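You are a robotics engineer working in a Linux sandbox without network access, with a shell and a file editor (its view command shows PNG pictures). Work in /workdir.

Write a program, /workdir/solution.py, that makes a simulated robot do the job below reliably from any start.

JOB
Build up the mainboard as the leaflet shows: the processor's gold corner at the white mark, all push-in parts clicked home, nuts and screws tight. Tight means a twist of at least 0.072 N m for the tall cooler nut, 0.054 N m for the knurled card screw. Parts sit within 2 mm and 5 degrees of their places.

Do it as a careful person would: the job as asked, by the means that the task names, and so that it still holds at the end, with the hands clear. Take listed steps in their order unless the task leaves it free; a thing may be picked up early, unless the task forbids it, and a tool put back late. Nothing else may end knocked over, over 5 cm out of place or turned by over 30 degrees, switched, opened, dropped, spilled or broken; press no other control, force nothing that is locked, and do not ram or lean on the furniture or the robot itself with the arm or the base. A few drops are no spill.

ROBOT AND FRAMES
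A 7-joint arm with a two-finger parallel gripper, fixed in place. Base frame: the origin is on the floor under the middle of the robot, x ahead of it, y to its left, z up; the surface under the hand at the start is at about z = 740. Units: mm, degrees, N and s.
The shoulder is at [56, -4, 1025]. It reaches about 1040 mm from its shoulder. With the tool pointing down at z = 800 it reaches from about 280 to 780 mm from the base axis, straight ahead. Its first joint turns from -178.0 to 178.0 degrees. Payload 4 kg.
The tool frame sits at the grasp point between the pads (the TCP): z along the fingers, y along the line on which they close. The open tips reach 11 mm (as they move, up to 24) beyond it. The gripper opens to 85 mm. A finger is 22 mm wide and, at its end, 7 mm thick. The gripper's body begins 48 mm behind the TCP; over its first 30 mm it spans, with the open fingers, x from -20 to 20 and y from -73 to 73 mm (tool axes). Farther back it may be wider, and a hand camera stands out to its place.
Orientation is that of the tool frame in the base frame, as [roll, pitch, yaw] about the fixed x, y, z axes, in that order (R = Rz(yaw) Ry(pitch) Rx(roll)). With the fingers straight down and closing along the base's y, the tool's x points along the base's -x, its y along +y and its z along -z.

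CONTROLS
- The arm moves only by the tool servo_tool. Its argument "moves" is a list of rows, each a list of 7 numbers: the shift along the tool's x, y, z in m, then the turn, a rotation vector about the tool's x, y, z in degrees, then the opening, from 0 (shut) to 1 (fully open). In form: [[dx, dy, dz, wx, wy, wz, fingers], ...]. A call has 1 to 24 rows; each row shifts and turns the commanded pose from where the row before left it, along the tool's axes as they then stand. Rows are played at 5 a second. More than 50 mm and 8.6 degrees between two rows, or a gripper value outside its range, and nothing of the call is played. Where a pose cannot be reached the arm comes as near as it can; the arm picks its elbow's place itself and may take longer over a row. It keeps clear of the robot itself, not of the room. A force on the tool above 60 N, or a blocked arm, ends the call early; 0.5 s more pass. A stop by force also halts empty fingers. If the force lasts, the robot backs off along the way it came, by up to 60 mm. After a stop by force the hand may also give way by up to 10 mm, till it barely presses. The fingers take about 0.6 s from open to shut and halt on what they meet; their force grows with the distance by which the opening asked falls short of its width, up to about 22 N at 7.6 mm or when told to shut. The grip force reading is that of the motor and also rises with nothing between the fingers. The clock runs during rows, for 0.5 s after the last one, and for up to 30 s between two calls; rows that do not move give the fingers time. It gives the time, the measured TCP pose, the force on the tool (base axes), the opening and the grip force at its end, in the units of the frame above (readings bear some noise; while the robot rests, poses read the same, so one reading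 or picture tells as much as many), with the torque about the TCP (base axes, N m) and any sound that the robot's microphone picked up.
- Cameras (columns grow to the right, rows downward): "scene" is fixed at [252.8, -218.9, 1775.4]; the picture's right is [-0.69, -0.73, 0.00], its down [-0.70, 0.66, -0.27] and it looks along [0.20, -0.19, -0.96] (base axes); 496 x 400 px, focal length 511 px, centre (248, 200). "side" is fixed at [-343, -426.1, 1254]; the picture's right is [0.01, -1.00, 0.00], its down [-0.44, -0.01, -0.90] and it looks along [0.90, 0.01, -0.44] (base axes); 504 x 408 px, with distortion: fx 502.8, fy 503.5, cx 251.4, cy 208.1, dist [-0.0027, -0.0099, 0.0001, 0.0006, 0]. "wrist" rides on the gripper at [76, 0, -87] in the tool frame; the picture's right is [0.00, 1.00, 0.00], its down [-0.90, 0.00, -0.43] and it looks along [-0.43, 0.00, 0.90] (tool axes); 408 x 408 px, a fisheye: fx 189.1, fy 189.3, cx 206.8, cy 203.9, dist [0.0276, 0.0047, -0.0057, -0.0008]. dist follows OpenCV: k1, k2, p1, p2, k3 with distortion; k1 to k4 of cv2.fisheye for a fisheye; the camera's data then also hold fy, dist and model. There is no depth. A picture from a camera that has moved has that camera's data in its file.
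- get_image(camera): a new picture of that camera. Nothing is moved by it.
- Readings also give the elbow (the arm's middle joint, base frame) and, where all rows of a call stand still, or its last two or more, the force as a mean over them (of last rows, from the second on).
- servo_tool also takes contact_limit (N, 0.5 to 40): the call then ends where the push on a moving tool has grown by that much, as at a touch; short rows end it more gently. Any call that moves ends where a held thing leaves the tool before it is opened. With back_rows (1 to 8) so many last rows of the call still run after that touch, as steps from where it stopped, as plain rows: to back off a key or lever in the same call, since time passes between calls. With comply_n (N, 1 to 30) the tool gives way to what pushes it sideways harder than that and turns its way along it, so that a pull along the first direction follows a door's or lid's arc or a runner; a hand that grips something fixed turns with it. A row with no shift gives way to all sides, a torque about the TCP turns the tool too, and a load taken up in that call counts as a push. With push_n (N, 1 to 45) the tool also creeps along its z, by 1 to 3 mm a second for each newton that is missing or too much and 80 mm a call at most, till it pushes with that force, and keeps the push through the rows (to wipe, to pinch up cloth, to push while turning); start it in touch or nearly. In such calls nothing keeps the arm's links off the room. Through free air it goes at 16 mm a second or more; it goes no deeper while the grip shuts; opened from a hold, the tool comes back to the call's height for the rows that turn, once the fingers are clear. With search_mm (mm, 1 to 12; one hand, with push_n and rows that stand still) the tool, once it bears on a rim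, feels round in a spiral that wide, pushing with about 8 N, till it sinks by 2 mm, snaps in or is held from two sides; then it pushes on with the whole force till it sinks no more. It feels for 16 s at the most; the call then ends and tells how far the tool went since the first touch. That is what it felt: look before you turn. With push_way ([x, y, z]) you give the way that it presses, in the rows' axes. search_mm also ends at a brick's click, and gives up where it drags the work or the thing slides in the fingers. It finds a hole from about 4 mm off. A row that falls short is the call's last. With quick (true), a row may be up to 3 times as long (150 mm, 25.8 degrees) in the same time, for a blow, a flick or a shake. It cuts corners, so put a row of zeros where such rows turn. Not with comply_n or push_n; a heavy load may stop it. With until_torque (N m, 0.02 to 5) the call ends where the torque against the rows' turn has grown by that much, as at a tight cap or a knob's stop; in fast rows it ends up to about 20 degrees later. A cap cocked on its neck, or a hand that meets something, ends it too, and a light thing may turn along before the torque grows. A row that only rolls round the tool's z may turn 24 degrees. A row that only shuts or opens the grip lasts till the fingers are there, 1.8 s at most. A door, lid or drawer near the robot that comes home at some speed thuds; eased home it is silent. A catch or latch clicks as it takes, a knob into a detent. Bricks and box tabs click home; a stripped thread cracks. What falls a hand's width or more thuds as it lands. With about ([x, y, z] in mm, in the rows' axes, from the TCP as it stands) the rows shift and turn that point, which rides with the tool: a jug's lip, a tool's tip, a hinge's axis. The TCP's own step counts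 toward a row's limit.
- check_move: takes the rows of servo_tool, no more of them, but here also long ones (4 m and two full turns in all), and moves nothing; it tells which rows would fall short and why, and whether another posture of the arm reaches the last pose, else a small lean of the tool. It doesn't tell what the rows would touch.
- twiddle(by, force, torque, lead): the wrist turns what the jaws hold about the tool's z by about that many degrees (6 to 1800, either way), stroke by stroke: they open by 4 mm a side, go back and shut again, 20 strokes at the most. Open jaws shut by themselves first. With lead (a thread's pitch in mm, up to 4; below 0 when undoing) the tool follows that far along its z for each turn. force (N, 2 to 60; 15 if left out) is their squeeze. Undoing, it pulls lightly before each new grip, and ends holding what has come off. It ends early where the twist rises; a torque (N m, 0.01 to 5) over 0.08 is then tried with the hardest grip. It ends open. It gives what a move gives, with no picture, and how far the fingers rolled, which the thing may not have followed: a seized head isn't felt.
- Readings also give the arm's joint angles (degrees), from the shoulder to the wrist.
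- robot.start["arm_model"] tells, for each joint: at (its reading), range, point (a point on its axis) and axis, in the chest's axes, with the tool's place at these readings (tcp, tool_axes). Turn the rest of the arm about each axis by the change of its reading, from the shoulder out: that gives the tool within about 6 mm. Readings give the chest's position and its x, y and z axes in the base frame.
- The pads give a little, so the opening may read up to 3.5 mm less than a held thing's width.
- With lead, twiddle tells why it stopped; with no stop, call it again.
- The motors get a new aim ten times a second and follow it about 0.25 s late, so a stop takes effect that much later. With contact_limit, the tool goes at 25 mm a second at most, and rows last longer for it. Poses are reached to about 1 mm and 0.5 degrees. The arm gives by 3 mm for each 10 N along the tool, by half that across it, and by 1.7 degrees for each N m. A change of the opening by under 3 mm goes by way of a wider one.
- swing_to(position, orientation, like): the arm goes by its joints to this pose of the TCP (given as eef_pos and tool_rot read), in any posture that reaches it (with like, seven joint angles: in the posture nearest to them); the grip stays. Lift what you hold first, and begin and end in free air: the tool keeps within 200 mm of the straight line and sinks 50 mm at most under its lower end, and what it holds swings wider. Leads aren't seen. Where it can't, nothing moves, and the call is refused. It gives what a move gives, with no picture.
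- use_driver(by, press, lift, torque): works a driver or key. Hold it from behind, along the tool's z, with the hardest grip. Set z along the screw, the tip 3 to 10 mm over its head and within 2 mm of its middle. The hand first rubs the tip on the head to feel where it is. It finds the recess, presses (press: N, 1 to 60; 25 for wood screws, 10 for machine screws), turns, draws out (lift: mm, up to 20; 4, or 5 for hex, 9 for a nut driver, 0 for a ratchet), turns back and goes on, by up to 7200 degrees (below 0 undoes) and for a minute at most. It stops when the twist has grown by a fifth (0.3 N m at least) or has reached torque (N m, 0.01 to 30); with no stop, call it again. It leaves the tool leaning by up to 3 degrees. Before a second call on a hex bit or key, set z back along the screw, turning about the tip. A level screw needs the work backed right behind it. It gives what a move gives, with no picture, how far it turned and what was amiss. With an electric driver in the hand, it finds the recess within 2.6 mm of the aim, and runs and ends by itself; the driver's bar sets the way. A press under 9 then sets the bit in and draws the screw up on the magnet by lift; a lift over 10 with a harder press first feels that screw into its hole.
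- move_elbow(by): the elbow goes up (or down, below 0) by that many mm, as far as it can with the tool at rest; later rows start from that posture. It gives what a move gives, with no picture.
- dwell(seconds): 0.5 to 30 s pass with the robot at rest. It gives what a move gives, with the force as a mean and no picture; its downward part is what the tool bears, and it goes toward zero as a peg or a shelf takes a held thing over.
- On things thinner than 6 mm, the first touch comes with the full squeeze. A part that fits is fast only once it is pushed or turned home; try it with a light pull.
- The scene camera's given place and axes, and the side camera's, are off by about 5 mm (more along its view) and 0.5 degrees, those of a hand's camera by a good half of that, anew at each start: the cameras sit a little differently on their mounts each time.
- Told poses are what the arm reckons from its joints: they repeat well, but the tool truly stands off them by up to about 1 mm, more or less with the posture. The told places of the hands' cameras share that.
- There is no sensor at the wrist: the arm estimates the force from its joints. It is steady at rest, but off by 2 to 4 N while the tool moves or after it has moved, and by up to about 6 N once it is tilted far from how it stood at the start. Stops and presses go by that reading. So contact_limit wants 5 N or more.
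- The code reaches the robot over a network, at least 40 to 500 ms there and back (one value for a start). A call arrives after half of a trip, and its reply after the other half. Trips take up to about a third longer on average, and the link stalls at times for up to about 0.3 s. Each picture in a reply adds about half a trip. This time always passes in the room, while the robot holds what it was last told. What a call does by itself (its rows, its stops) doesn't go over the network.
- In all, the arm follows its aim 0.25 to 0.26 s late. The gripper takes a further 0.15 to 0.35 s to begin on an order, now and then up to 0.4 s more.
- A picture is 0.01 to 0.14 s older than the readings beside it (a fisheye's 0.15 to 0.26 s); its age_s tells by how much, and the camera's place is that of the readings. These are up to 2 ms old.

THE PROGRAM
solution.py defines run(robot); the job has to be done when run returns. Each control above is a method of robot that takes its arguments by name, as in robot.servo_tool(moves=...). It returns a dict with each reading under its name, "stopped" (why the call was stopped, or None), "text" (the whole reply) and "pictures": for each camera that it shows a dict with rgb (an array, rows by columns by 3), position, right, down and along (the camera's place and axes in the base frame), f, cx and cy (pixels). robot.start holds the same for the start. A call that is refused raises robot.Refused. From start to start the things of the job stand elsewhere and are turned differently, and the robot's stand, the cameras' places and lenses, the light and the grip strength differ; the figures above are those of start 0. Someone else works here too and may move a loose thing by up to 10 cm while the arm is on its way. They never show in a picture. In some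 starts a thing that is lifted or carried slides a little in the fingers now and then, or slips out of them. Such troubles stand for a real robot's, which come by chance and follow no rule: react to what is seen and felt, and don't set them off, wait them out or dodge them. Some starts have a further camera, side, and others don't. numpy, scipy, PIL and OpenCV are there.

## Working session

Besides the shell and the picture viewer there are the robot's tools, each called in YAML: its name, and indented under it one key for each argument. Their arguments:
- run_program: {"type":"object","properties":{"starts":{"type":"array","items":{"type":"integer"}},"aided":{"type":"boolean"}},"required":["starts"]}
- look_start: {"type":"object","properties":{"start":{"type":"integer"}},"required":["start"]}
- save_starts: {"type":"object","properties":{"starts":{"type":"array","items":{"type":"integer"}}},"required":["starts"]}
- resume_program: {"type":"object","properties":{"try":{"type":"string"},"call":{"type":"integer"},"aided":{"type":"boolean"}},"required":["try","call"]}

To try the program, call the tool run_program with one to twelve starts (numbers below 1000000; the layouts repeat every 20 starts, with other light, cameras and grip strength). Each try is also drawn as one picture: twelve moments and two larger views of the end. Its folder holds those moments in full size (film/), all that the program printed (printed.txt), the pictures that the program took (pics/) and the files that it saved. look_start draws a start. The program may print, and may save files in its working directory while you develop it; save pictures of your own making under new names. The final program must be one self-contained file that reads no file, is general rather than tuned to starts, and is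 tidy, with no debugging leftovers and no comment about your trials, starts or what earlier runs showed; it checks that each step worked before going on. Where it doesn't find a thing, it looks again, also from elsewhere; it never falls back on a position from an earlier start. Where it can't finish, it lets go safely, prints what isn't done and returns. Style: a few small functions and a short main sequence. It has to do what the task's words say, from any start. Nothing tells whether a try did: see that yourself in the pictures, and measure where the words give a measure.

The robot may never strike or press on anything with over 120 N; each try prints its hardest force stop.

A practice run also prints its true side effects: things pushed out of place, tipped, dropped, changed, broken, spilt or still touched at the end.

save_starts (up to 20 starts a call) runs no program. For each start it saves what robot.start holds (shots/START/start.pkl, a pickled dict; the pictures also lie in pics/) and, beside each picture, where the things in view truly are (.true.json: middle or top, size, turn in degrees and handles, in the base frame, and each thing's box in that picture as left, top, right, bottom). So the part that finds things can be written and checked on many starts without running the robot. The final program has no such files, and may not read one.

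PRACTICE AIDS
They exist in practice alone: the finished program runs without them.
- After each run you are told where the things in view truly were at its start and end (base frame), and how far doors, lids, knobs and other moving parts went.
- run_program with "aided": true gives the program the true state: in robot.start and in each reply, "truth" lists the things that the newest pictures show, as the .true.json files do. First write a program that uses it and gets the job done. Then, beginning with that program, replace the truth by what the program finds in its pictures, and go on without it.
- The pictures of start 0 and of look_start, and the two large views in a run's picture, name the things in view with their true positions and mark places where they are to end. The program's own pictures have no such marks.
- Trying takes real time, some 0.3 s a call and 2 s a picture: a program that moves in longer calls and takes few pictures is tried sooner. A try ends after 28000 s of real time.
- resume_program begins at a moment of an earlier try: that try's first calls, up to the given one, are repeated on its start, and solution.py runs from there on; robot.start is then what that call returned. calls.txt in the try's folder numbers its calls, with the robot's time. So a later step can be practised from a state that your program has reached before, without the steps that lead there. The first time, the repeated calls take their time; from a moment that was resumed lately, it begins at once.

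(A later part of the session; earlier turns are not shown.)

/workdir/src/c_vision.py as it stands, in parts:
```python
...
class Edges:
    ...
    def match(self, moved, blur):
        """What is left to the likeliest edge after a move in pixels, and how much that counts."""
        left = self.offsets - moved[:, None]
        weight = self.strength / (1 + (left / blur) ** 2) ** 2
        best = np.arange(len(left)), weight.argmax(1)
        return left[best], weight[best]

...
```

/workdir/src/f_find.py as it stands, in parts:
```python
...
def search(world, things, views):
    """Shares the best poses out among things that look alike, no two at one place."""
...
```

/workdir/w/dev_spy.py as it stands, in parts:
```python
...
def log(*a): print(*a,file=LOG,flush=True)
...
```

run_program:
  starts: [42,45,57,47,53,40,41,43,49,50,55,46]
  aided: true

```text
start 42: the program ran to its end; ended at 1425 s after 584 calls; force stops 0; side effects: none; picture: runs/012_start42/film.png
truly, at the start (base frame, mm): processor middle [74.0, -598.0, 763.0], turned -140.0 degrees; processor heat sink middle [464.0, -42.0, 757.0], turned 133.0 degrees; coin cell middle [140.0, -551.0, 763.0], turned -140.0 degrees; beeper middle [-3.0, -557.0, 760.0], turned -74.0 degrees; tall cooler nut middle [141.0, -333.0, 759.0], turned 134.0 degrees; tall cooler nut middle [81.0, -389.0, 759.0], turned 175.0 degrees; small cooler fan middle [439.0, -201.0, 747.0], turned -50.0 degrees; square chipset heat sink middle [614.0, -177.0, 748.0], turned 142.0 degrees; long regulator heat sink middle [314.0, -136.0, 751.0], turned 84.0 degrees; long memory card middle [225.0, -639.0, 763.0], turned -164.0 degrees; long memory card middle [234.0, -669.0, 763.0], turned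 -164.0 degrees; long memory card middle [243.0, -700.0, 763.0], turned -164.0 degrees; graphics card middle [370.0, -392.0, 770.0], turned 48.0 degrees; knurled card screw middle [244.0, -506.0, 754.0], turned -115.0 degrees; network card middle [550.0, -250.0, 756.0], turned -55.0 degrees; knurled card screw middle [114.0, -409.0, 751.0], turned -78.0 degrees
truly, at the end (base frame, mm): processor middle [305.0, -450.0, 759.0], turned -135.0 degrees; processor heat sink middle [305.0, -448.0, 778.0], turned 46.0 degrees; coin cell middle [140.0, -551.0, 763.0], turned -140.0 degrees; beeper middle [282.0, -285.0, 760.0], turned -131.0 degrees; tall cooler nut middle [344.0, -409.0, 785.0], turned -25.0 degrees; tall cooler nut middle [265.0, -489.0, 785.0], turned 145.0 degrees; small cooler fan middle [305.0, -448.0, 799.0], turned -135.0 degrees; square chipset heat sink middle [614.0, -177.0, 748.0], turned 142.0 degrees; long regulator heat sink middle [314.0, -136.0, 751.0], turned 84.0 degrees; long memory card middle [261.0, -395.0, 767.0], turned -135.0 degrees; long memory card middle [246.0, -381.0, 767.0], turned -135.0 degrees; long memory card middle [215.0, -388.0, 775.0], turned -134.0 degrees; graphics card middle [-30.0, -444.0, 747.0], turned -135.0 degrees; knurled card screw middle [244.0, -506.0, 754.0], turned -115.0 degrees; network card middle [550.0, -250.0, 756.0], turned -55.0 degrees; knurled card screw middle [114.0, -409.0, 751.0], turned -78.0 degrees
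the processor is not where it was; looking again
the arm did not get where it was sent; looking again
the arm did not get where it was sent; looking again
GAVE UP the memory card could not be brought to its place

start 45: the program ran to its end; ended at 1088 s after 374 calls; force stops 0; side effects: none; picture: runs/012_start45/film.png
truly, at the start (base frame, mm): processor middle [120.0, -544.0, 763.0], turned -135.0 degrees; processor heat sink middle [456.0, -110.0, 757.0], turned -135.0 degrees; coin cell middle [182.0, -493.0, 763.0], turned -135.0 degrees; beeper middle [241.0, -240.0, 747.0], turned -81.0 degrees; tall cooler nut middle [177.0, -284.0, 759.0], turned 157.0 degrees; tall cooler nut middle [139.0, -310.0, 759.0], turned -48.0 degrees; small cooler fan middle [544.0, -37.0, 747.0], turned -72.0 degrees; square chipset heat sink middle [731.0, -264.0, 748.0], turned -92.0 degrees; long regulator heat sink middle [472.0, 0.0, 751.0], turned 66.0 degrees; long memory card middle [173.0, -604.0, 763.0], turned -129.0 degrees; long memory card middle [198.0, -624.0, 763.0], turned -129.0 degrees; long memory card middle [223.0, -644.0, 763.0], turned -129.0 degrees; graphics card middle [403.0, -290.0, 767.0], turned 142.0 degrees; knurled card screw middle [170.0, -407.0, 751.0], turned 102.0 degrees; network card middle [320.0, -158.0, 750.0], turned -52.0 degrees; knurled card screw middle [90.0, -393.0, 751.0], turned 23.0 degrees
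truly, at the end (base frame, mm): processor middle [340.0, -414.0, 759.0], turned -135.0 degrees; processor heat sink middle [340.0, -413.0, 778.0], turned 45.0 degrees; coin cell middle [182.0, -493.0, 763.0], turned -135.0 degrees; beeper middle [317.0, -250.0, 760.0], turned -84.0 degrees; tall cooler nut middle [301.0, -453.0, 785.0], turned 146.0 degrees; tall cooler nut middle [380.0, -374.0, 785.0], turned -29.0 degrees; small cooler fan middle [340.0, -413.0, 799.0], turned 135.0 degrees; square chipset heat sink middle [731.0, -264.0, 748.0], turned -92.0 degrees; long regulator heat sink middle [472.0, 0.0, 751.0], turned 66.0 degrees; long memory card middle [296.0, -359.0, 767.0], turned -135.0 degrees; long memory card middle [282.0, -345.0, 767.0], turned -135.0 degrees; long memory card middle [267.0, -331.0, 767.0], turned -135.0 degrees; graphics card middle [-24.0, -438.0, 747.0], turned -135.0 degrees; knurled card screw middle [170.0, -407.0, 751.0], turned 102.0 degrees; network card middle [320.0, -158.0, 750.0], turned -52.0 degrees; knurled card screw middle [90.0, -393.0, 751.0], turned 23.0 degrees

start 57: the program ran to its end; ended at 167 s after 84 calls; force stops 0; side effects: none; picture: runs/012_start57/film.png
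truly, at the start (base frame, mm): processor middle [194.0, -620.0, 763.0], turned -133.0 degrees; processor heat sink middle [492.0, -181.0, 757.0], turned -126.0 degrees; coin cell middle [253.0, -566.0, 763.0], turned -133.0 degrees; beeper middle [85.0, -537.0, 747.0], turned -28.0 degrees; tall cooler nut middle [151.0, -441.0, 759.0], turned -19.0 degrees; tall cooler nut middle [188.0, -420.0, 759.0], turned -178.0 degrees; small cooler fan middle [564.0, -64.0, 747.0], turned 32.0 degrees; square chipset heat sink middle [638.0, -460.0, 748.0], turned 136.0 degrees; long regulator heat sink middle [437.0, -140.0, 751.0], turned 45.0 degrees; long memory card middle [309.0, -685.0, 763.0], turned -131.0 degrees; long memory card middle [333.0, -707.0, 763.0], turned -131.0 degrees; long memory card middle [357.0, -728.0, 763.0], turned -131.0 degrees; graphics card middle [419.0, -500.0, 776.0], turned 83.0 degrees; knurled card screw middle [283.0, -353.0, 751.0], turned -39.0 degrees; network card middle [654.0, -217.0, 753.0], turned -119.0 degrees; knurled card screw middle [206.0, -556.0, 757.0], turned -133.0 degrees
truly, at the end (base frame, mm): processor middle [194.0, -620.0, 763.0], turned -133.0 degrees; processor heat sink middle [492.0, -181.0, 757.0], turned -126.0 degrees; coin cell middle [253.0, -566.0, 763.0], turned -133.0 degrees; beeper middle [85.0, -537.0, 747.0], turned -28.0 degrees; tall cooler nut middle [151.0, -441.0, 759.0], turned -19.0 degrees; tall cooler nut middle [188.0, -420.0, 759.0], turned -178.0 degrees; small cooler fan middle [564.0, -64.0, 747.0], turned 32.0 degrees; square chipset heat sink middle [638.0, -460.0, 748.0], turned 136.0 degrees; long regulator heat sink middle [437.0, -140.0, 751.0], turned 45.0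 degrees; long memory card middle [309.0, -685.0, 763.0], turned -131.0 degrees; long memory card middle [333.0, -707.0, 763.0], turned -131.0 degrees; long memory card middle [357.0, -728.0, 763.0], turned -131.0 degrees; graphics card middle [419.0, -500.0, 776.0], turned 84.0 degrees; knurled card screw middle [283.0, -353.0, 751.0], turned -39.0 degrees; network card middle [654.0, -217.0, 753.0], turned -119.0 degrees; knurled card screw middle [206.0, -556.0, 757.0], turned -133.0 degrees
Stopped: it found no way there; nothing moved. Not done: processor, beeper, coin cell, regulator sink, chipset sink, memory card, memory card, memory card, processor sink, nut, nut, fan, network card, graphics card, screw, screw

start 47: the program ran to its end; ended at 1387 s after 590 calls; force stops 0; side effects: none; picture: runs/012_start47/film.png
truly, at the start (base frame, mm): processor middle [191.0, -615.0, 763.0], turned -135.0 degrees; processor heat sink middle [507.0, -161.0, 757.0], turned -151.0 degrees; coin cell middle [252.0, -564.0, 763.0], turned -135.0 degrees; beeper middle [170.0, -470.0, 747.0], turned -138.0 degrees; tall cooler nut middle [214.0, -454.0, 759.0], turned -51.0 degrees; tall cooler nut middle [175.0, -521.0, 763.0], turned -135.0 degrees; small cooler fan middle [373.0, -238.0, 747.0], turned 15.0 degrees; square chipset heat sink middle [710.0, -422.0, 748.0], turned -145.0 degrees; long regulator heat sink middle [687.0, -172.0, 751.0], turned -16.0 degrees; long memory card middle [284.0, -688.0, 763.0], turned -110.0 degrees; long memory card middle [314.0, -699.0, 763.0], turned -110.0 degrees; long memory card middle [344.0, -710.0, 763.0], turned -110.0 degrees; graphics card middle [538.0, -374.0, 763.0], turned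 53.0 degrees; knurled card screw middle [264.0, -494.0, 751.0], turned -171.0 degrees; network card middle [704.0, -241.0, 749.0], turned -139.0 degrees; knurled card screw middle [247.0, -605.0, 757.0], turned 100.0 degrees
truly, at the end (base frame, mm): processor middle [411.0, -484.0, 759.0], turned -136.0 degrees; processor heat sink middle [411.0, -483.0, 778.0], turned 45.0 degrees; coin cell middle [252.0, -564.0, 763.0], turned -135.0 degrees; beeper middle [388.0, -320.0, 760.0], turned 178.0 degrees; tall cooler nut middle [450.0, -445.0, 785.0], turned -141.0 degrees; tall cooler nut middle [371.0, -524.0, 785.0], turned -158.0 degrees; small cooler fan middle [411.0, -483.0, 799.0], turned 135.0 degrees; square chipset heat sink middle [710.0, -422.0, 748.0], turned -145.0 degrees; long regulator heat sink middle [687.0, -172.0, 751.0], turned -16.0 degrees; long memory card middle [367.0, -430.0, 767.0], turned -135.0 degrees; long memory card middle [353.0, -416.0, 767.0], turned -135.0 degrees; long memory card middle [338.0, -402.0, 767.0], turned -135.0 degrees; graphics card middle [538.0, -374.0, 763.0], turned 53.0 degrees; knurled card screw middle [264.0, -494.0, 751.0], turned -171.0 degrees; network card middle [704.0, -241.0, 749.0], turned -139.0 degrees; knurled card screw middle [247.0, -605.0, 757.0], turned 101.0 degrees
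the processor is no longer in the hand; looking again
the hand missed the processor; looking again
the hand missed the processor; looking again
the hand missed the processor; looking again

start 53: the program ran to its end; ended at 1438 s after 672 calls; force stops 0; side effects: none; picture: runs/012_start53/film.png
truly, at the start (base frame, mm): processor middle [200.0, -524.0, 763.0], turned -143.0 degrees; processor heat sink middle [562.0, -74.0, 757.0], turned -135.0 degrees; coin cell middle [268.0, -481.0, 763.0], turned -143.0 degrees; beeper middle [299.0, -251.0, 747.0], turned -151.0 degrees; tall cooler nut middle [260.0, -265.0, 759.0], turned 94.0 degrees; tall cooler nut middle [159.0, -343.0, 759.0], turned 5.0 degrees; small cooler fan middle [528.0, -6.0, 747.0], turned 153.0 degrees; square chipset heat sink middle [714.0, -102.0, 748.0], turned 74.0 degrees; long regulator heat sink middle [401.0, -119.0, 751.0], turned -40.0 degrees; long memory card middle [319.0, -561.0, 763.0], turned -132.0 degrees; long memory card middle [342.0, -583.0, 763.0], turned -132.0 degrees; long memory card middle [366.0, -604.0, 763.0], turned -132.0 degrees; graphics card middle [402.0, -253.0, 763.0], turned 75.0 degrees; knurled card screw middle [259.0, -436.0, 757.0], turned -143.0 degrees; network card middle [504.0, -301.0, 770.0], turned -36.0 degrees; knurled card screw middle [223.0, -463.0, 757.0], turned -143.0 degrees
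truly, at the end (base frame, mm): processor middle [446.0, -379.0, 759.0], turned -135.0 degrees; processor heat sink middle [447.0, -378.0, 778.0], turned 46.0 degrees; coin cell middle [268.0, -481.0, 763.0], turned -143.0 degrees; beeper middle [424.0, -214.0, 760.0], turned -137.0 degrees; tall cooler nut middle [486.0, -339.0, 785.0], turned 153.0 degrees; tall cooler nut middle [159.0, -342.0, 759.0], turned 5.0 degrees; small cooler fan middle [447.0, -378.0, 799.0], turned 135.0 degrees; square chipset heat sink middle [714.0, -102.0, 748.0], turned 74.0 degrees; long regulator heat sink middle [401.0, -119.0, 751.0], turned -40.0 degrees; long memory card middle [402.0, -324.0, 767.0], turned -135.0 degrees; long memory card middle [388.0, -310.0, 767.0], turned -135.0 degrees; long memory card middle [374.0, -296.0, 767.0], turned -135.0 degrees; graphics card middle [125.0, -360.0, 764.0], turned -166.0 degrees; knurled card screw middle [259.0, -436.0, 757.0], turned -143.0 degrees; network card middle [10.0, -475.0, 744.0], turned -136.0 degrees; knurled card screw middle [223.0, -463.0, 757.0], turned -143.0 degrees
the hand missed the processor sink; looking again
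there is no way to grasp the nut; looking again
there is no way to grasp the nut; looking again
there is no way to grasp the nut; looking again
there is no way to grasp the nut; looking again
GAVE UP there is no way to grasp the nut

start 40: the program ran to its end; ended at 2625 s after 1179 calls; force stops 0; side effects: none; picture: runs/012_start40/film.png
truly, at the start (base frame, mm): processor middle [226.0, -580.0, 763.0], turned -135.0 degrees; processor heat sink middle [560.0, -167.0, 757.0], turned -136.0 degrees; coin cell middle [288.0, -528.0, 763.0], turned -135.0 degrees; beeper middle [417.0, -505.0, 758.0], turned -15.0 degrees; tall cooler nut middle [242.0, -411.0, 759.0], turned -170.0 degrees; tall cooler nut middle [179.0, -435.0, 759.0], turned 159.0 degrees; small cooler fan middle [716.0, -157.0, 747.0], turned 141.0 degrees; square chipset heat sink middle [558.0, -65.0, 748.0], turned -154.0 degrees; long regulator heat sink middle [443.0, -147.0, 751.0], turned -8.0 degrees; long memory card middle [367.0, -633.0, 763.0], turned -133.0 degrees; long memory card middle [390.0, -655.0, 763.0], turned -133.0 degrees; long memory card middle [414.0, -677.0, 763.0], turned -133.0 degrees; graphics card middle [708.0, -334.0, 785.0], turned -22.0 degrees; knurled card screw middle [321.0, -460.0, 751.0], turned -151.0 degrees; network card middle [373.0, -281.0, 761.0], turned -68.0 degrees; knurled card screw middle [287.0, -586.0, 746.0], turned 45.0 degrees
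truly, at the end (base frame, mm): processor middle [226.0, -580.0, 763.0], turned -135.0 degrees; processor heat sink middle [560.0, -167.0, 757.0], turned -136.0 degrees; coin cell middle [459.0, -250.0, 756.0], turned -44.0 degrees; beeper middle [417.0, -505.0, 758.0], turned -15.0 degrees; tall cooler nut middle [242.0, -411.0, 759.0], turned -170.0 degrees; tall cooler nut middle [179.0, -435.0, 759.0], turned 159.0 degrees; small cooler fan middle [716.0, -157.0, 747.0], turned 141.0 degrees; square chipset heat sink middle [558.0, -65.0, 748.0], turned -154.0 degrees; long regulator heat sink middle [443.0, -147.0, 751.0], turned -8.0 degrees; long memory card middle [367.0, -633.0, 763.0], turned -133.0 degrees; long memory card middle [390.0, -655.0, 763.0], turned -133.0 degrees; long memory card middle [414.0, -677.0, 763.0], turned -133.0 degrees; graphics card middle [509.0, -455.0, 783.0], turned 35.0 degrees; knurled card screw middle [642.0, -407.0, 830.0], turned -14.0 degrees; network card middle [-2.0, -561.0, 749.0], turned -135.0 degrees; knurled card screw middle [510.0, -514.0, 773.0], turned 128.0 degrees
the part slipped out of the hand; looking again
the part slipped out of the hand; looking again
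the part slipped out of the hand; looking again
the part slipped out of the hand; looking again
GAVE UP the part slipped out of the hand
the graphics card did not go home; looking again
GAVE UP the arm did not get where it was sent
the screw is not where it was; looking again
the network card is not where it was; looking again
the part slipped out of the hand; looking again
the hand missed the screw; looking again
the arm did not get where it was sent; looking again
the hand missed the screw; looking again
the screw is not where it was; looking again
the hand missed the screw; looking again
the hand missed the screw; looking again
the hand missed the screw; looking again
GAVE UP the hand missed the screw

start 41: the program ran to its end; ended at 1409 s after 545 calls; force stops 0; side effects: none; picture: runs/012_start41/film.png
truly, at the start (base frame, mm): processor middle [105.0, -635.0, 763.0], turned -130.0 degrees; processor heat sink middle [374.0, -192.0, 757.0], turned 28.0 degrees; coin cell middle [162.0, -578.0, 763.0], turned -130.0 degrees; beeper middle [259.0, -530.0, 748.0], turned -51.0 degrees; tall cooler nut middle [117.0, -409.0, 759.0], turned -126.0 degrees; tall cooler nut middle [58.0, -452.0, 759.0], turned -106.0 degrees; small cooler fan middle [587.0, -184.0, 747.0], turned -135.0 degrees; square chipset heat sink middle [730.0, -324.0, 748.0], turned -175.0 degrees; long regulator heat sink middle [485.0, -106.0, 751.0], turned 56.0 degrees; long memory card middle [209.0, -691.0, 763.0], turned -138.0 degrees; long memory card middle [230.0, -715.0, 763.0], turned -138.0 degrees; long memory card middle [251.0, -739.0, 763.0], turned -138.0 degrees; graphics card middle [491.0, -342.0, 758.0], turned -153.0 degrees;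 knurled card screw middle [197.0, -499.0, 751.0], turned 49.0 degrees; network card middle [585.0, -247.0, 761.0], turned 56.0 degrees; knurled card screw middle [114.0, -570.0, 757.0], turned -130.0 degrees
truly, at the end (base frame, mm): processor middle [105.0, -635.0, 763.0], turned -130.0 degrees; processor heat sink middle [374.0, -192.0, 757.0], turned 28.0 degrees; coin cell middle [353.0, -285.0, 756.0], turned -135.0 degrees; beeper middle [259.0, -530.0, 748.0], turned -51.0 degrees; tall cooler nut middle [117.0, -409.0, 759.0], turned -126.0 degrees; tall cooler nut middle [58.0, -452.0, 759.0], turned -106.0 degrees; small cooler fan middle [587.0, -184.0, 747.0], turned -135.0 degrees; square chipset heat sink middle [730.0, -324.0, 748.0], turned -175.0 degrees; long regulator heat sink middle [485.0, -106.0, 751.0], turned 56.0 degrees; long memory card middle [209.0, -691.0, 763.0], turned -138.0 degrees; long memory card middle [230.0, -715.0, 763.0], turned -138.0 degrees; long memory card middle [251.0, -739.0, 763.0], turned -138.0 degrees; graphics card middle [439.0, -432.0, 789.0], turned -135.0 degrees; knurled card screw middle [493.0, -486.0, 830.0], turned 0.0 degrees; network card middle [504.0, -411.0, 789.0], turned -135.0 degrees; knurled card screw middle [536.0, -443.0, 830.0], turned -169.0 degrees
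the part slipped out of the hand; looking again

start 43: the program ran to its end; ended at 386 s after 215 calls; force stops 0; side effects: none; picture: runs/012_start43/film.png
truly, at the start (base frame, mm): processor middle [56.0, -632.0, 763.0], turned -133.0 degrees; processor heat sink middle [384.0, -180.0, 757.0], turned -130.0 degrees; coin cell middle [115.0, -578.0, 763.0], turned -133.0 degrees; beeper middle [100.0, -757.0, 747.0], turned -114.0 degrees; tall cooler nut middle [57.0, -439.0, 759.0], turned -38.0 degrees; tall cooler nut middle [-58.0, -499.0, 759.0], turned -8.0 degrees; small cooler fan middle [632.0, -401.0, 747.0], turned 80.0 degrees; square chipset heat sink middle [485.0, -121.0, 748.0], turned 97.0 degrees; long regulator heat sink middle [159.0, -316.0, 751.0], turned -161.0 degrees; long memory card middle [165.0, -672.0, 763.0], turned -134.0 degrees; long memory card middle [188.0, -694.0, 763.0], turned -134.0 degrees; long memory card middle [211.0, -716.0, 763.0], turned -134.0 degrees; graphics card middle [454.0, -507.0, 751.0], turned -40.0 degrees; knurled card screw middle [98.0, -535.0, 757.0], turned -133.0 degrees; network card middle [399.0, -339.0, 758.0], turned -147.0 degrees; knurled card screw middle [68.0, -568.0, 757.0], turned -133.0 degrees
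truly, at the end (base frame, mm): processor middle [56.0, -632.0, 763.0], turned -133.0 degrees; processor heat sink middle [384.0, -180.0, 757.0], turned -130.0 degrees; coin cell middle [282.0, -285.0, 756.0], turned -45.0 degrees; beeper middle [100.0, -757.0, 747.0], turned -114.0 degrees; tall cooler nut middle [57.0, -439.0, 759.0], turned -38.0 degrees; tall cooler nut middle [-58.0, -499.0, 759.0], turned -8.0 degrees; small cooler fan middle [632.0, -401.0, 747.0], turned 80.0 degrees; square chipset heat sink middle [485.0, -121.0, 748.0], turned 97.0 degrees; long regulator heat sink middle [159.0, -316.0, 751.0], turned -161.0 degrees; long memory card middle [165.0, -672.0, 763.0], turned -134.0 degrees; long memory card middle [188.0, -694.0, 763.0], turned -134.0 degrees; long memory card middle [211.0, -716.0, 763.0], turned -134.0 degrees; graphics card middle [-159.0, -577.0, 747.0], turned -135.0 degrees; knurled card screw middle [98.0, -535.0, 757.0], turned -133.0 degrees; network card middle [394.0, -44.0, 749.0], turned -125.0 degrees; knurled card screw middle [68.0, -568.0, 757.0], turned -133.0 degrees
Stopped: it found no way there; nothing moved. Not done: processor, beeper, regulator sink, chipset sink, memory card, memory card, memory card, processor sink, nut, nut, fan, network card, graphics card, screw, screw

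start 49: the program ran to its end; ended at 1117 s after 448 calls; force stops 0; side effects: none; picture: runs/012_start49/film.png
truly, at the start (base frame, mm): processor middle [40.0, -641.0, 763.0], turned -130.0 degrees; processor heat sink middle [433.0, -142.0, 757.0], turned 36.0 degrees; coin cell middle [96.0, -584.0, 763.0], turned -130.0 degrees; beeper middle [320.0, -358.0, 758.0], turned 57.0 degrees; tall cooler nut middle [62.0, -437.0, 759.0], turned -173.0 degrees; tall cooler nut middle [-46.0, -489.0, 759.0], turned 22.0 degrees; small cooler fan middle [648.0, -418.0, 747.0], turned -135.0 degrees; square chipset heat sink middle [526.0, -172.0, 748.0], turned 18.0 degrees; long regulator heat sink middle [267.0, -198.0, 751.0], turned -178.0 degrees; long memory card middle [187.0, -686.0, 763.0], turned -155.0 degrees; long memory card middle [200.0, -715.0, 763.0], turned -155.0 degrees; long memory card middle [214.0, -744.0, 763.0], turned -155.0 degrees; graphics card middle [577.0, -378.0, 747.0], turned 67.0 degrees; knurled card screw middle [77.0, -542.0, 757.0], turned -130.0 degrees; network card middle [427.0, -419.0, 756.0], turned 39.0 degrees; knurled card screw middle [48.0, -577.0, 757.0], turned -130.0 degrees
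truly, at the end (base frame, mm): processor middle [43.0, -637.0, 763.0], turned -130.0 degrees; processor heat sink middle [433.0, -142.0, 757.0], turned 36.0 degrees; coin cell middle [282.0, -285.0, 756.0], turned 44.0 degrees; beeper middle [320.0, -358.0, 758.0], turned 57.0 degrees; tall cooler nut middle [62.0, -437.0, 759.0], turned -173.0 degrees; tall cooler nut middle [-46.0, -489.0, 759.0], turned 22.0 degrees; small cooler fan middle [648.0, -418.0, 747.0], turned -135.0 degrees; square chipset heat sink middle [526.0, -172.0, 748.0], turned 18.0 degrees; long regulator heat sink middle [267.0, -198.0, 751.0], turned -178.0 degrees; long memory card middle [187.0, -686.0, 763.0], turned -155.0 degrees; long memory card middle [200.0, -715.0, 763.0], turned -155.0 degrees; long memory card middle [214.0, -744.0, 763.0], turned -155.0 degrees; graphics card middle [369.0, -432.0, 789.0], turned -135.0 degrees; knurled card screw middle [465.0, -443.0, 830.0], turned -119.0 degrees; network card middle [433.0, -411.0, 789.0], turned -135.0 degrees; knurled card screw middle [422.0, -486.0, 830.0], turned -126.0 degrees
the hand missed the graphics card; looking again
the part slipped out of the hand; looking again

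start 50: the program ran to its end; ended at 5072 s after 2748 calls; force stops 0; side effects: none; picture: runs/012_start50/film.png
truly, at the start (base frame, mm): processor middle [144.0, -550.0, 763.0], turned -134.0 degrees; processor heat sink middle [453.0, -56.0, 757.0], turned -140.0 degrees; coin cell middle [205.0, -498.0, 763.0], turned -134.0 degrees; beeper middle [444.0, -322.0, 758.0], turned 122.0 degrees; tall cooler nut middle [206.0, -377.0, 759.0], turned -30.0 degrees; tall cooler nut middle [145.0, -321.0, 759.0], turned 71.0 degrees; small cooler fan middle [612.0, -55.0, 747.0], turned 49.0 degrees; square chipset heat sink middle [740.0, -313.0, 748.0], turned -66.0 degrees; long regulator heat sink middle [549.0, 16.0, 751.0], turned 110.0 degrees; long memory card middle [266.0, -542.0, 763.0], turned -146.0 degrees; long memory card middle [284.0, -569.0, 763.0], turned -146.0 degrees; long memory card middle [301.0, -595.0, 763.0], turned -146.0 degrees; graphics card middle [560.0, -314.0, 770.0], turned 152.0 degrees; knurled card screw middle [218.0, -444.0, 757.0], turned -5.0 degrees; network card middle [329.0, -127.0, 749.0], turned -158.0 degrees; knurled card screw middle [158.0, -487.0, 757.0], turned -134.0 degrees
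truly, at the end (base frame, mm): processor middle [156.0, -544.0, 763.0], turned -136.0 degrees; processor heat sink middle [453.0, -56.0, 757.0], turned -140.0 degrees; coin cell middle [388.0, -179.0, 756.0], turned -44.0 degrees; beeper middle [444.0, -322.0, 758.0], turned 122.0 degrees; tall cooler nut middle [206.0, -377.0, 759.0], turned -30.0 degrees; tall cooler nut middle [145.0, -321.0, 759.0], turned 71.0 degrees; small cooler fan middle [612.0, -55.0, 747.0], turned 49.0 degrees; square chipset heat sink middle [740.0, -313.0, 748.0], turned -66.0 degrees; long regulator heat sink middle [549.0, 16.0, 751.0], turned 110.0 degrees; long memory card middle [266.0, -542.0, 763.0], turned -146.0 degrees; long memory card middle [284.0, -569.0, 763.0], turned -146.0 degrees; long memory card middle [301.0, -595.0, 763.0], turned -146.0 degrees; graphics card middle [563.0, -297.0, 771.0], turned 164.0 degrees; knurled card screw middle [249.0, -414.0, 751.0], turned -71.0 degrees; network card middle [480.0, 63.0, 749.0], turned -135.0 degrees; knurled card screw middle [571.0, -337.0, 830.0], turned -89.0 degrees
he hand missed the graphics card; looking again
the graphics card is not where it was; looking again
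the part slipped out of the hand; looking again
the hand missed the graphics card; looking again
the part slipped out of the hand; looking again
the hand missed the graphics card; looking again
the graphics card is not where it was; looking again
the hand missed the graphics card; looking again
there is no place to put the graphics card down; looking again
there is no place to put the graphics card down; looking again
there is no place to put the graphics card down; looking again
there is no place to put the graphics card down; looking again
there is no place to put the graphics card down; looking again
there is no place to put the graphics card down; looking again
there is no place to put the graphics card down; looking again
GAVE UP there is no place to put the graphics card down
there is no place to put the graphics card down; looking again
there is no place to put the graphics card down; looking again
there is no place to put the graphics card down; looking again
there is no place to put the graphics card down; looking again
GAVE UP there is no place to put the graphics card down
the screw is not where it was; looking again
there is no place to put the graphics card down; looking again
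there is no place to put the graphics card down; looking again
there is no place to put the graphics card down; looking again
there is no place to put the graphics card down; looking again
there is no place to put the graphics card down; looking again
there is no place to put the graphics card down; looking again
there is no place to put the graphics card down; looking again
there is no place to put the graphics card down; looking again
there is no place to put the graphics card down; looking again
there is no place to put the graphics card down; looking again
there is no place to put the graphics card down; looking again
there is no place to put the graphics card down; looking again
there is no place to put the graphics card down; looking again
there is no place to put the graphics card down; looking again
there is no place to put the graphics card down; looking again
there is no place to put the graphics card down; looking again
there is no place to put the graphics card down; looking again
there is no place to put the graphics card down; looking again
there is no place to put the graphics card down; looking again
GAVE UP there is no place to put the graphics card down

start 55: the program ran to its end; ended at 3136 s after 1451 calls; force stops 0; side effects: mb memory3 on the floor; picture: runs/012_start55/film.png
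truly, at the start (base frame, mm): processor middle [75.0, -690.0, 763.0], turned -138.0 degrees; processor heat sink middle [400.0, -274.0, 757.0], turned -142.0 degrees; coin cell middle [139.0, -642.0, 763.0], turned -138.0 degrees; beeper middle [260.0, -812.0, 747.0], turned -23.0 degrees; tall cooler nut middle [103.0, -480.0, 759.0], turned 79.0 degrees; tall cooler nut middle [64.0, -596.0, 763.0], turned -138.0 degrees; small cooler fan middle [597.0, -259.0, 747.0], turned 110.0 degrees; square chipset heat sink middle [487.0, -168.0, 748.0], turned 36.0 degrees; long regulator heat sink middle [181.0, -436.0, 751.0], turned -125.0 degrees; long memory card middle [217.0, -691.0, 763.0], turned -134.0 degrees; long memory card middle [240.0, -714.0, 763.0], turned -134.0 degrees; long memory card middle [263.0, -736.0, 763.0], turned -134.0 degrees; graphics card middle [345.0, -340.0, 753.0], turned 169.0 degrees; knurled card screw middle [223.0, -611.0, 746.0], turned -51.0 degrees; network card middle [547.0, -541.0, 775.0], turned -166.0 degrees; knurled card screw middle [92.0, -628.0, 757.0], turned -138.0 degrees
truly, at the end (base frame, mm): processor middle [75.0, -690.0, 763.0], turned -138.0 degrees; processor heat sink middle [400.0, -273.0, 757.0], turned -142.0 degrees; coin cell middle [353.0, -356.0, 756.0], turned -41.0 degrees; beeper middle [260.0, -812.0, 747.0], turned -23.0 degrees; tall cooler nut middle [103.0, -480.0, 759.0], turned 79.0 degrees; tall cooler nut middle [64.0, -595.0, 763.0], turned -139.0 degrees; small cooler fan middle [597.0, -259.0, 747.0], turned 110.0 degrees; square chipset heat sink middle [487.0, -168.0, 748.0], turned 36.0 degrees; long regulator heat sink middle [181.0, -436.0, 751.0], turned -125.0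 degrees; long memory card middle [219.0, -693.0, 763.0], turned -134.0 degrees; long memory card middle [241.0, -715.0, 763.0], turned -134.0 degrees; long memory card middle [-148.0, 95.0, 2.0], turned -116.0 degrees; graphics card middle [-151.0, -714.0, 747.0], turned -136.0 degrees; knurled card screw middle [71.0, -585.0, 764.0], turned 169.0 degrees; network card middle [504.0, -481.0, 789.0], turned -135.0 degrees; knurled card screw middle [564.0, -518.0, 746.0], turned 30.0 degrees
the hand missed the graphics card; looking again
the hand missed the graphics card; looking again
the hand missed the graphics card; looking again
the hand missed the graphics card; looking again
GAVE UP the hand missed the graphics card
the arm did not get where it was sent; looking again
the graphics card is not where it was; looking again
the hand missed the screw; looking again
the memory card did not stay where it was put; looking again
the hand missed the memory card; looking again
there is no way to grasp the memory card; looking again
there is no way to grasp the memory card; looking again
there is no way to grasp the memory card; looking again
there is no way to grasp the screw; looking again
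there is no way to grasp the screw; looking again
there is no way to grasp the screw; looking again
GAVE UP there is no way to grasp the screw

start 46: the program ran to its end; ended at 259 s after 129 calls; force stops 0; side effects: none; picture: runs/012_start46/film.png
truly, at the start (base frame, mm): processor middle [158.0, -635.0, 763.0], turned -139.0 degrees; processor heat sink middle [528.0, -183.0, 757.0], turned -133.0 degrees; coin cell middle [223.0, -588.0, 763.0], turned -139.0 degrees; beeper middle [481.0, -446.0, 758.0], turned -69.0 degrees; tall cooler nut middle [260.0, -368.0, 759.0], turned 7.0 degrees; tall cooler nut middle [160.0, -416.0, 759.0], turned -73.0 degrees; small cooler fan middle [685.0, -185.0, 747.0], turned 80.0 degrees; square chipset heat sink middle [753.0, -287.0, 748.0], turned -144.0 degrees; long regulator heat sink middle [564.0, -69.0, 751.0], turned -41.0 degrees; long memory card middle [280.0, -680.0, 763.0], turned -131.0 degrees; long memory card middle [304.0, -701.0, 763.0], turned -131.0 degrees; long memory card middle [328.0, -723.0, 763.0], turned -131.0 degrees; graphics card middle [403.0, -461.0, 771.0], turned 129.0 degrees; knurled card screw middle [286.0, -472.0, 754.0], turned 82.0 degrees; network card middle [566.0, -356.0, 758.0], turned -135.0 degrees; knurled card screw middle [303.0, -555.0, 751.0], turned 41.0 degrees
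truly, at the end (base frame, mm): processor middle [158.0, -635.0, 763.0], turned -139.0 degrees; processor heat sink middle [528.0, -183.0, 757.0], turned -133.0 degrees; coin cell middle [423.0, -285.0, 756.0], turned -134.0 degrees; beeper middle [481.0, -446.0, 758.0], turned -69.0 degrees; tall cooler nut middle [260.0, -368.0, 759.0], turned 7.0 degrees; tall cooler nut middle [160.0, -416.0, 759.0], turned -73.0 degrees; small cooler fan middle [685.0, -185.0, 747.0], turned 80.0 degrees; square chipset heat sink middle [753.0, -287.0, 748.0], turned -144.0 degrees; long regulator heat sink middle [564.0, -69.0, 751.0], turned -41.0 degrees; long memory card middle [280.0, -680.0, 763.0], turned -131.0 degrees; long memory card middle [304.0, -701.0, 763.0], turned -131.0 degrees; long memory card middle [328.0, -723.0, 763.0], turned -131.0 degrees; graphics card middle [403.0, -461.0, 771.0], turned 129.0 degrees; knurled card screw middle [286.0, -472.0, 754.0], turned 82.0 degrees; network card middle [458.0, -107.0, 749.0], turned -131.0 degrees; knurled card screw middle [303.0, -555.0, 751.0], turned 41.0 degrees
Stopped: it found no way there; nothing moved. Not done: processor, beeper, regulator sink, chipset sink, memory card, memory card, memory card, processor sink, nut, nut, fan, network card, graphics card, screw, screw
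```

```bash
cd /workdir
for r in 41; do grep -E "^INSTALL screw" -A24 runs/012_start$r/log.txt | head -26 | cut -c1-480; done; grep -E "^INSTALL nut" -A16 runs/012_start45/log.txt | head -17 | cut -c1-400
```

```text
INSTALL screw seat tool at [-115.6  138.6  114.3] z [0.0, 0.01, -1.0]
   #271 t521 servo_tool 1 {'contact_limit': 6} [-115.1  138.7  121. ] F [0.7 0.8 1.2] Tz 0.22 w 12.8 j3 13 stopped in row 1: contact
   #272 t530 servo_tool 6 {'push_n': 8, 'search_mm': 4} [-115.8  137.8  118.6] F [ 0.8 -0.6  1.8] Tz 0.01 w 12.8 j3 12 the tool went since the first touch: [-0.4, 1.4, -2.1] | stopped in row 6: it sank and bears again, or is held from two sides; the commanded pose is now the measured one
   #273 t532 dwell 0  [-115.8  137.8  118.6] F [ 1.  -0.8  1.4] Tz 0.01 w 12.8 j3 12 
own turn
   #274 t534 servo_tool 5 {'push_n': 5} [-115.1  137.1  118.5] F [-2.6  2.2  7.4] Tz 0.15 w 12.8 j3 25 
   #275 t535 dwell 0  [-115.1  137.1  118.5] F [-2.5  2.2  7.1] Tz 0.14 w 12.8 j3 25 
pull
   #276 t536 servo_tool 1  [-115.2  137.2  118.5] F [-1.7  1.3  3.4] Tz 0.16 w 12.8 j3 25 
   #277 t537 dwell 0  [-115.2  137.2  118.5] F [-1.7  1.3  3.4] Tz 0.15 w 12.8 j3 25 
   #278 t538 servo_tool 1  [-115.2  137.2  118.5] F [-1.6  1.2  3.4] Tz 0.15 w 12.8 j3 25 
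   #279 t596 twiddle 0 {'by': 720, 'force': 15, 'torque': 0.081, 'lead': 0.7} [-115.8  136.9  117.5] F [ 0.4  0.6 -0.5] Tz 0.09 w 19.6 j3 24 fingers rolled: 720.0 | strokes: 6
   #280 t654 twiddle 0 {'by': 720, 'force': 15, 'torque': 0.081, 'lead': 0.7} [-115.9  137.   115.8] F [ 1.5  0.9 -0.2] Tz 0.27 w 19.6 j3 23 fingers rolled: 720.0 | strokes: 6
   #281 t718 twiddle 0 {'by': 720, 'force': 15, 'torque': 0.081, 'lead': 0.7} [-116.2  137.2  114.5] F [ 0.1  2.3 -0.5] Tz 0.1 w 19.6 j3 10 fingers rolled: 640.0 | strokes: 7 | stopped: the twist at the wrist rose to the torque asked for
tightened True {'stopped': 'the twist at the wrist rose to the torque asked for', 'clock': 717.9, 'eef_pos': [536.3, -442.8, 854.6], 'tool_rot': [179.0, 0.0, -64.8], 'ft_force': [0.1, 2.3, -0.5], 'mean force': [-0.09, 2.34, -0.57], 'torque': [-0.5, 0.03, 0.1], 'grip_width': 19.6, 'gripper_force': 0.0, 'joint angles': [-38.8, 56.6, 10.1, 50.6, -7.8, 73.6, -18.1], 'elbow': [331.0, -225.1, 1255.1], 'chest position': [0.0, -0.1, 1024.8], 'chest axes': [[1.0, 0.0, 0.0], [0.0, 1.0,
torque test
   #282 t720 servo_tool 3  [-116.2  137.2  114.6] F [ 0.4  2.1 -0.4] Tz 0.08 w 12.8 j3 10 
   #283 t721 dwell 0  [-116.2  137.2  114.6] F [ 0.5  2.3 -0.7] Tz 0.13 w 12.8 j3 10 
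[-0.49, 0.1, 0.13]
   #284 t723 servo_tool 15 {'until_torque': 0.081} [-116.1  137.2  114.6] F [-0.2  2.7 -0.4] Tz 0.1 w 12.8 j3 11 stopped in row 4: the torque grew by the amount asked; the commanded pose is now the measured one
[-0.52, -0.04, 0.1]
   #285 t724 dwell 0  [-116.1  137.2  114.6] F [-0.1  2.9 -0.4] Tz 0.09 w 12.8 j3 11 
[-0.53, -0.05, 0.09]
   #286 t725 servo_tool 3  [-116.1  137.2  114.6] F [ 0.   2.3 -0.7] Tz 0.13 w 24.8 j3 11 
   #287 t727 servo_tool 1  [-116.1  137.4  148.7] F [1.1 1.6 1.1] Tz 0.25 w 24.8 j3 11 
--
INSTALL nut seat tool at [-4.4 28.  80. ] z [-0.0, -0.0, -1.0]
   #282 t564 servo_tool 1 {'contact_limit': 6} [-4.3 28.  84.6] F [ 0.4 -1.3  0. ] Tz 0.05 w 16.1 j3 -11 stopped in row 1: contact
   #283 t572 servo_tool 6 {'push_n': 8, 'search_mm': 4} [-4.5 27.9 84.1] F [-0.2 -1.7  0.9] Tz -0.02 w 16.1 j3 -11 the tool went since the first touch: [0.1, 0.2, -0.4] | stopped in row 6: it sank and bears again, or is held from two sides; the commanded pose is now the measured one
   #284 t573 dwell 0  [-4.5 27.9 84.1] F [ 0.  -1.5  0.2] Tz -0.04 w 16.1 j3 -11 
   #285 t622 twiddle 0 {'by': 720, 'force': 15, 'torque': 0.10799999999999998, 'lead': 0.7} [-4.4 28.1 82.3] F [ 0.4 -1.3 -0.7] Tz 0.03 w 23.1 j3 35 fingers rolled: 720.0 | strokes: 5
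   #286 t680 twiddle 0 {'by': 720, 'force': 15, 'torque': 0.10799999999999998, 'lead': 0.7} [-4.6 28.3 82.2] F [ 1.8 -0.3 -0.6] Tz 0.11 w 23.7 j3 34 fingers rolled: 720.0 | strokes: 6
   #287 t739 twiddle 0 {'by': 720, 'force': 15, 'torque': 0.10799999999999998, 'lead': 0.7} [-4.3 28.4 81.8] F [ 0.1 -0.8 -0.3] Tz 0.03 w 24.4 j3 33 fingers rolled: 720.0 | strokes: 6
   #288 t752 twiddle 0 {'by': 720, 'force': 15, 'torque': 0.10799999999999998, 'lead': 0.7} [-4.3 28.5 81.9] F [-0.2 -0.7  0.5] Tz 0.01 w 24.4 j3 38 fingers rolled: 2.0 | strokes: 2 | stopped: the twist at the wrist rose to the torque asked for
tightened True {'stopped': 'the twist at the wrist rose to the torque asked for', 'clock': 751.8, 'eef_pos': [379.9, -374.4, 821.8], 'tool_rot': [179.0, -1.2, -153.9], 'ft_force': [-0.2, -0.7, 0.5], 'mean force': [-0.21, -0.52, 0.32], 'torque': [0.24, -0.18, 0.01], 'grip_width': 24.4, 'gripper_force': 0.0, 'joint angles': [-26.1, 44.2, 37.9, 94.3, -30.8, 53.7, -78.7], 'elbow': [322.9, -136.1, 1324
torque test
   #289 t754 servo_tool 3  [-4.3 28.5 82. ] F [ 0.  -0.5  0.5] Tz -0.03 w 15.6 j3 38 
   #290 t755 dwell 0  [-4.3 28.5 82. ] F [ 0.1 -0.4  0.6] Tz 0.04 w 15.6 j3 38 
[0.34, -0.12, 0.04]
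   #291 t756 servo_tool 15 {'until_torque': 0.10799999999999998} [-4.3 28.5 82. ] F [-0.6 -0.4  0.1] Tz -0.01 w 15.6 j3 38 stopped in row 2: the torque grew by the amount asked; the commanded pose is now the measured one
[0.06, -0.14, -0.01]
   #292 t757 dwell 0  [-4.3 28.5 82. ] F [-0.7 -0.4  0. ] Tz 0.03 w 15.6 j3 38 
[0.09, -0.15, 0.03]
```

```bash
cd /workdir; python3 - <<'EOF'
import re,glob
for f in sorted(glob.glob('runs/012_*/log.txt')):
    out=[]
    for l in open(f):
        if l.startswith('INSTALL'): name=l.split(' seat')[0][8:]; z0=float(re.search(r'at \[(.*?)\]',l).group(1).split()[2]); tilt=re.search(r'z \[(.*)\]',l).group(1).split(',')[2]; out.append(f'\n  {name}({tilt.strip()}):'); on=True; continue
        if not out: continue
        if l.startswith(('DONE','TROUBLE')):
            if on: out.append(l[:4])
            on=False
        if l.startswith('sits'): out.append(l.split()[-1])
        if on and l.startswith('   #') and ('contact_limit' in l or 'push_n' in l or 'twiddle' in l or 'heard' in l):
            z=float(re.search(r'\[([^\]]*)\] F',l).group(1).split()[2])-z0
            tag='tw' if 'twiddle' in l else 'srch' if 'search_mm' in l else 'push'+re.search(r"push_n': (\d+)",l).group(1) if 'push_n' in l else 'touch' if 'contact_limit' in l else 'x'
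            s=f'{tag}{z:+.1f}'
            m=re.search(r'rolled: ([\d-]+)',l); s+=f'/{m.group(1)}' if m else ''
            m=re.search(r'first touch: (\[.*?\])',l); s+=m.group(1).replace(' ','') if m else ''
            m=re.search(r'heard: ([a-z, ]+)',l); s+=f'<{m.group(1).strip()}>' if m else ''
            m=re.search(r'stopped[^:]*: ([^;|]*)',l)
            if m and not re.match('contact|it sank and bears|the twist at',m.group(1)): s+='{'+m.group(1).strip()[:50]+'}'
            if tag=='touch' and not m: s+='{free}'
            out.append(s)
    print(f[9:16],' '.join(out))
EOF
```

```text
start40 
  coin cell(-1.0): touch-1.6<snap> DONE True 
  graphics card(-0.97): touch+8.3 srch+7.5[-1.4,1.2,-0.6] touch+31.5 push15+30.9 push28+30.5 push42+30.1 TROU 
  screw(-1.0): touch+5.1 srch+1.1[0.7,-0.3,-4.0] push5+0.9 tw+0.1/720 tw-0.9/720 tw-1.3/716 tw-1.2/2 DONE False
start41 
  coin cell(-1.0): touch-0.9<snap> DONE True 
  network card(-1.0): touch+7.0<snap> DONE True 
  graphics card(-0.98): touch+1.7 srch-0.2[-0.9,1.2,-1.4]<snap> DONE True 
  screw(-1.0): touch+6.7 srch+4.3[-0.4,1.4,-2.1] push5+4.2 tw+3.2/720 tw+1.5/720 tw+0.2/640 DONE True 
  screw(-1.0): touch+5.6 srch+5.1[-0.3,0.3,-0.4] push5+4.9 tw+3.2/720 tw+2.5/720 tw+2.0/633 DONE True
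start42 
  processor(-1.0): touch+0.4 srch-0.4[0.5,-0.7,-0.5] True DONE 
  beeper(-1.0): touch-1.2<snap> DONE True 
  memory card(-1.0): touch+9.0 srch-0.5[-0.4,-0.1,-8.1]<snap> DONE True 
  memory card(-1.0): touch+7.6 srch-0.9[0.1,0.3,-8.4]<snap> DONE True 
  memory card(-0.98): touch+4.8 srch+1.6[-0.3,1.5,-3.0] TROU 
  memory card(-0.98): touch+1.7 srch+0.2[5.9,2.3,-1.3] TROU 
  processor sink(-1.0): touch+0.5 srch-0.1[0.0,1.5,-0.5] True DONE 
  nut(-1.0): touch+4.4 srch+3.3[0.6,-0.3,-1.1] tw+1.7/720 tw+1.1/720 tw-0.4/720 tw-0.3/28 DONE True 
  nut(-1.0): touch+3.6 srch+3.4[0.0,0.4,-0.2] tw+2.0/720 tw+0.4/720 tw+0.4/720 tw+0.5/12 DONE True 
  fan(-1.0): touch-0.5<snap> DONE False
start43 
  coin cell(-1.0): touch-2.0 srch-2.8[-0.3,-0.6,-0.1]<snap> DONE True
start45 
  processor(-1.0): touch+0.2 srch+2.2[3.9,1.2,2.2] True DONE 
  beeper(-0.98): touch+0.7 srch-0.2[-0.1,0.5,-0.7]<snap> DONE False 
  memory card(-1.0): touch+7.2 srch-0.1[-1.7,0.8,-5.7]<snap> DONE False 
  memory card(-1.0): touch+9.9 srch-0.5[0.0,-0.6,-8.6]<snap> DONE True 
  memory card(-1.0): touch+6.3 srch-0.6[-1.6,1.3,-5.7]<snap> DONE False 
  processor sink(-1.0): touch+0.7 srch+0.2[-1.9,1.5,-0.1] True DONE 
  nut(-1.0): touch+4.6 srch+4.1[0.1,0.2,-0.4] tw+2.3/720 tw+2.2/720 tw+1.8/720 tw+1.9/2 DONE True 
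  nut(-1.0): touch+5.6 srch+4.7[-0.1,0.0,-1.0] tw+4.5/720 tw+3.8/720 tw+4.0/720 tw+4.1/11 DONE True 
  fan(-1.0): touch-0.2<snap> DONE True
start46 
  coin cell(-1.0): touch-0.6<snap> DONE True
start47 
  processor(-1.0): touch+0.2 srch+0.1[-1.0,0.2,-0.1] True DONE 
  beeper(-0.98): touch+0.0<snap> DONE True 
  memory card(-0.98): touch+9.4 srch-0.8[0.4,0.8,-9.6]<snap> DONE True 
  memory card(-0.97): touch+6.4 srch+1.2[-0.4,1.3,-3.6] touch+14.4 push15+11.8<snap> DONE False 
  memory card(-0.98): touch+9.0 srch-1.3[0.1,-0.3,-8.4]<snap> DONE False 
  processor sink(-1.0): touch+0.1 srch+0.3[-1.4,2.1,0.1] True DONE 
  nut(-1.0): touch+3.9 srch+3.3[0.0,0.4,-0.6] tw+1.9/720 tw+0.9/720 tw+0.2/720 tw+0.3/2 DONE True 
  nut(-1.0): touch+3.8 srch+2.2[0.2,0.5,-1.3] tw+1.8/720 tw+1.8/720 tw+0.9/720 tw+1.0/3 DONE True 
  fan(-1.0): touch-0.9<snap> DONE True
start49 
  coin cell(-1.0): touch-1.3<snap> DONE True 
  network card(-0.97): touch+2.6<snap> DONE True 
  graphics card(-0.87): touch+13.5 srch+13.5[-1.4,0.5,0.0] TROU 
  graphics card(-0.97): touch+0.4 srch-1.1[-0.8,1.1,-1.0]<snap> DONE True 
  screw(-1.0): touch+4.4 srch+3.4[0.1,0.1,-1.0] push5+2.9 tw+2.2/720 tw+0.6/720 tw-0.1/638 DONE True 
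  screw(-1.0): touch+4.2 srch+3.9[-0.3,0.3,-0.4] push5+3.6 tw+2.7/720 tw+1.7/720 tw+0.7/638 DONE True
start50 
  coin cell(-1.0): touch-1.6<snap> DONE False 
  screw(-1.0): touch+3.8 srch+3.4[-0.3,0.2,-0.4] push5+3.1 tw+1.0/720 tw+0.6/720 tw-0.2/682 DONE False
start53 
  processor(-1.0): touch+0.2 srch+0.1[-0.2,0.0,-0.1] True DONE 
  beeper(-1.0): touch-0.1<snap> DONE True 
  memory card(-1.0): touch+10.6 srch-0.2[0.6,0.2,-9.3]<snap> DONE False 
  memory card(-1.0): touch+7.1 srch+2.9[0.5,-0.2,-2.7] touch+18.0 push15+17.1 push28+13.7<snap> DONE False 
  memory card(-1.0): touch+6.4 srch+2.8[-0.3,0.6,-2.1] touch+17.6 push15+16.8 push28+12.8<snap> DONE False 
  processor sink(-1.0): touch+1.0 srch-0.3[0.0,0.8,-0.5] True DONE 
  nut(-1.0): touch+4.1 srch+2.5[-0.1,0.0,-1.3] tw+1.5/720 tw+1.1/720 tw+1.4/720 tw+1.6/2 DONE True 
  fan(-1.0): touch-0.9<snap> DONE True
start55 
  coin cell(-0.99): touch+1.4<snap> DONE False 
  network card(-0.88): touch+2.5 srch+1.8[-1.9,0.9,-0.9]<snap> DONE False 
  screw(-1.0): touch+6.8 srch+1.9[2.3,4.4,-5.2] push5+1.6<pop> x+1.5<snap> tw-1.1/0<thud>{the grip shut on nothing} DONE False
start57 
```

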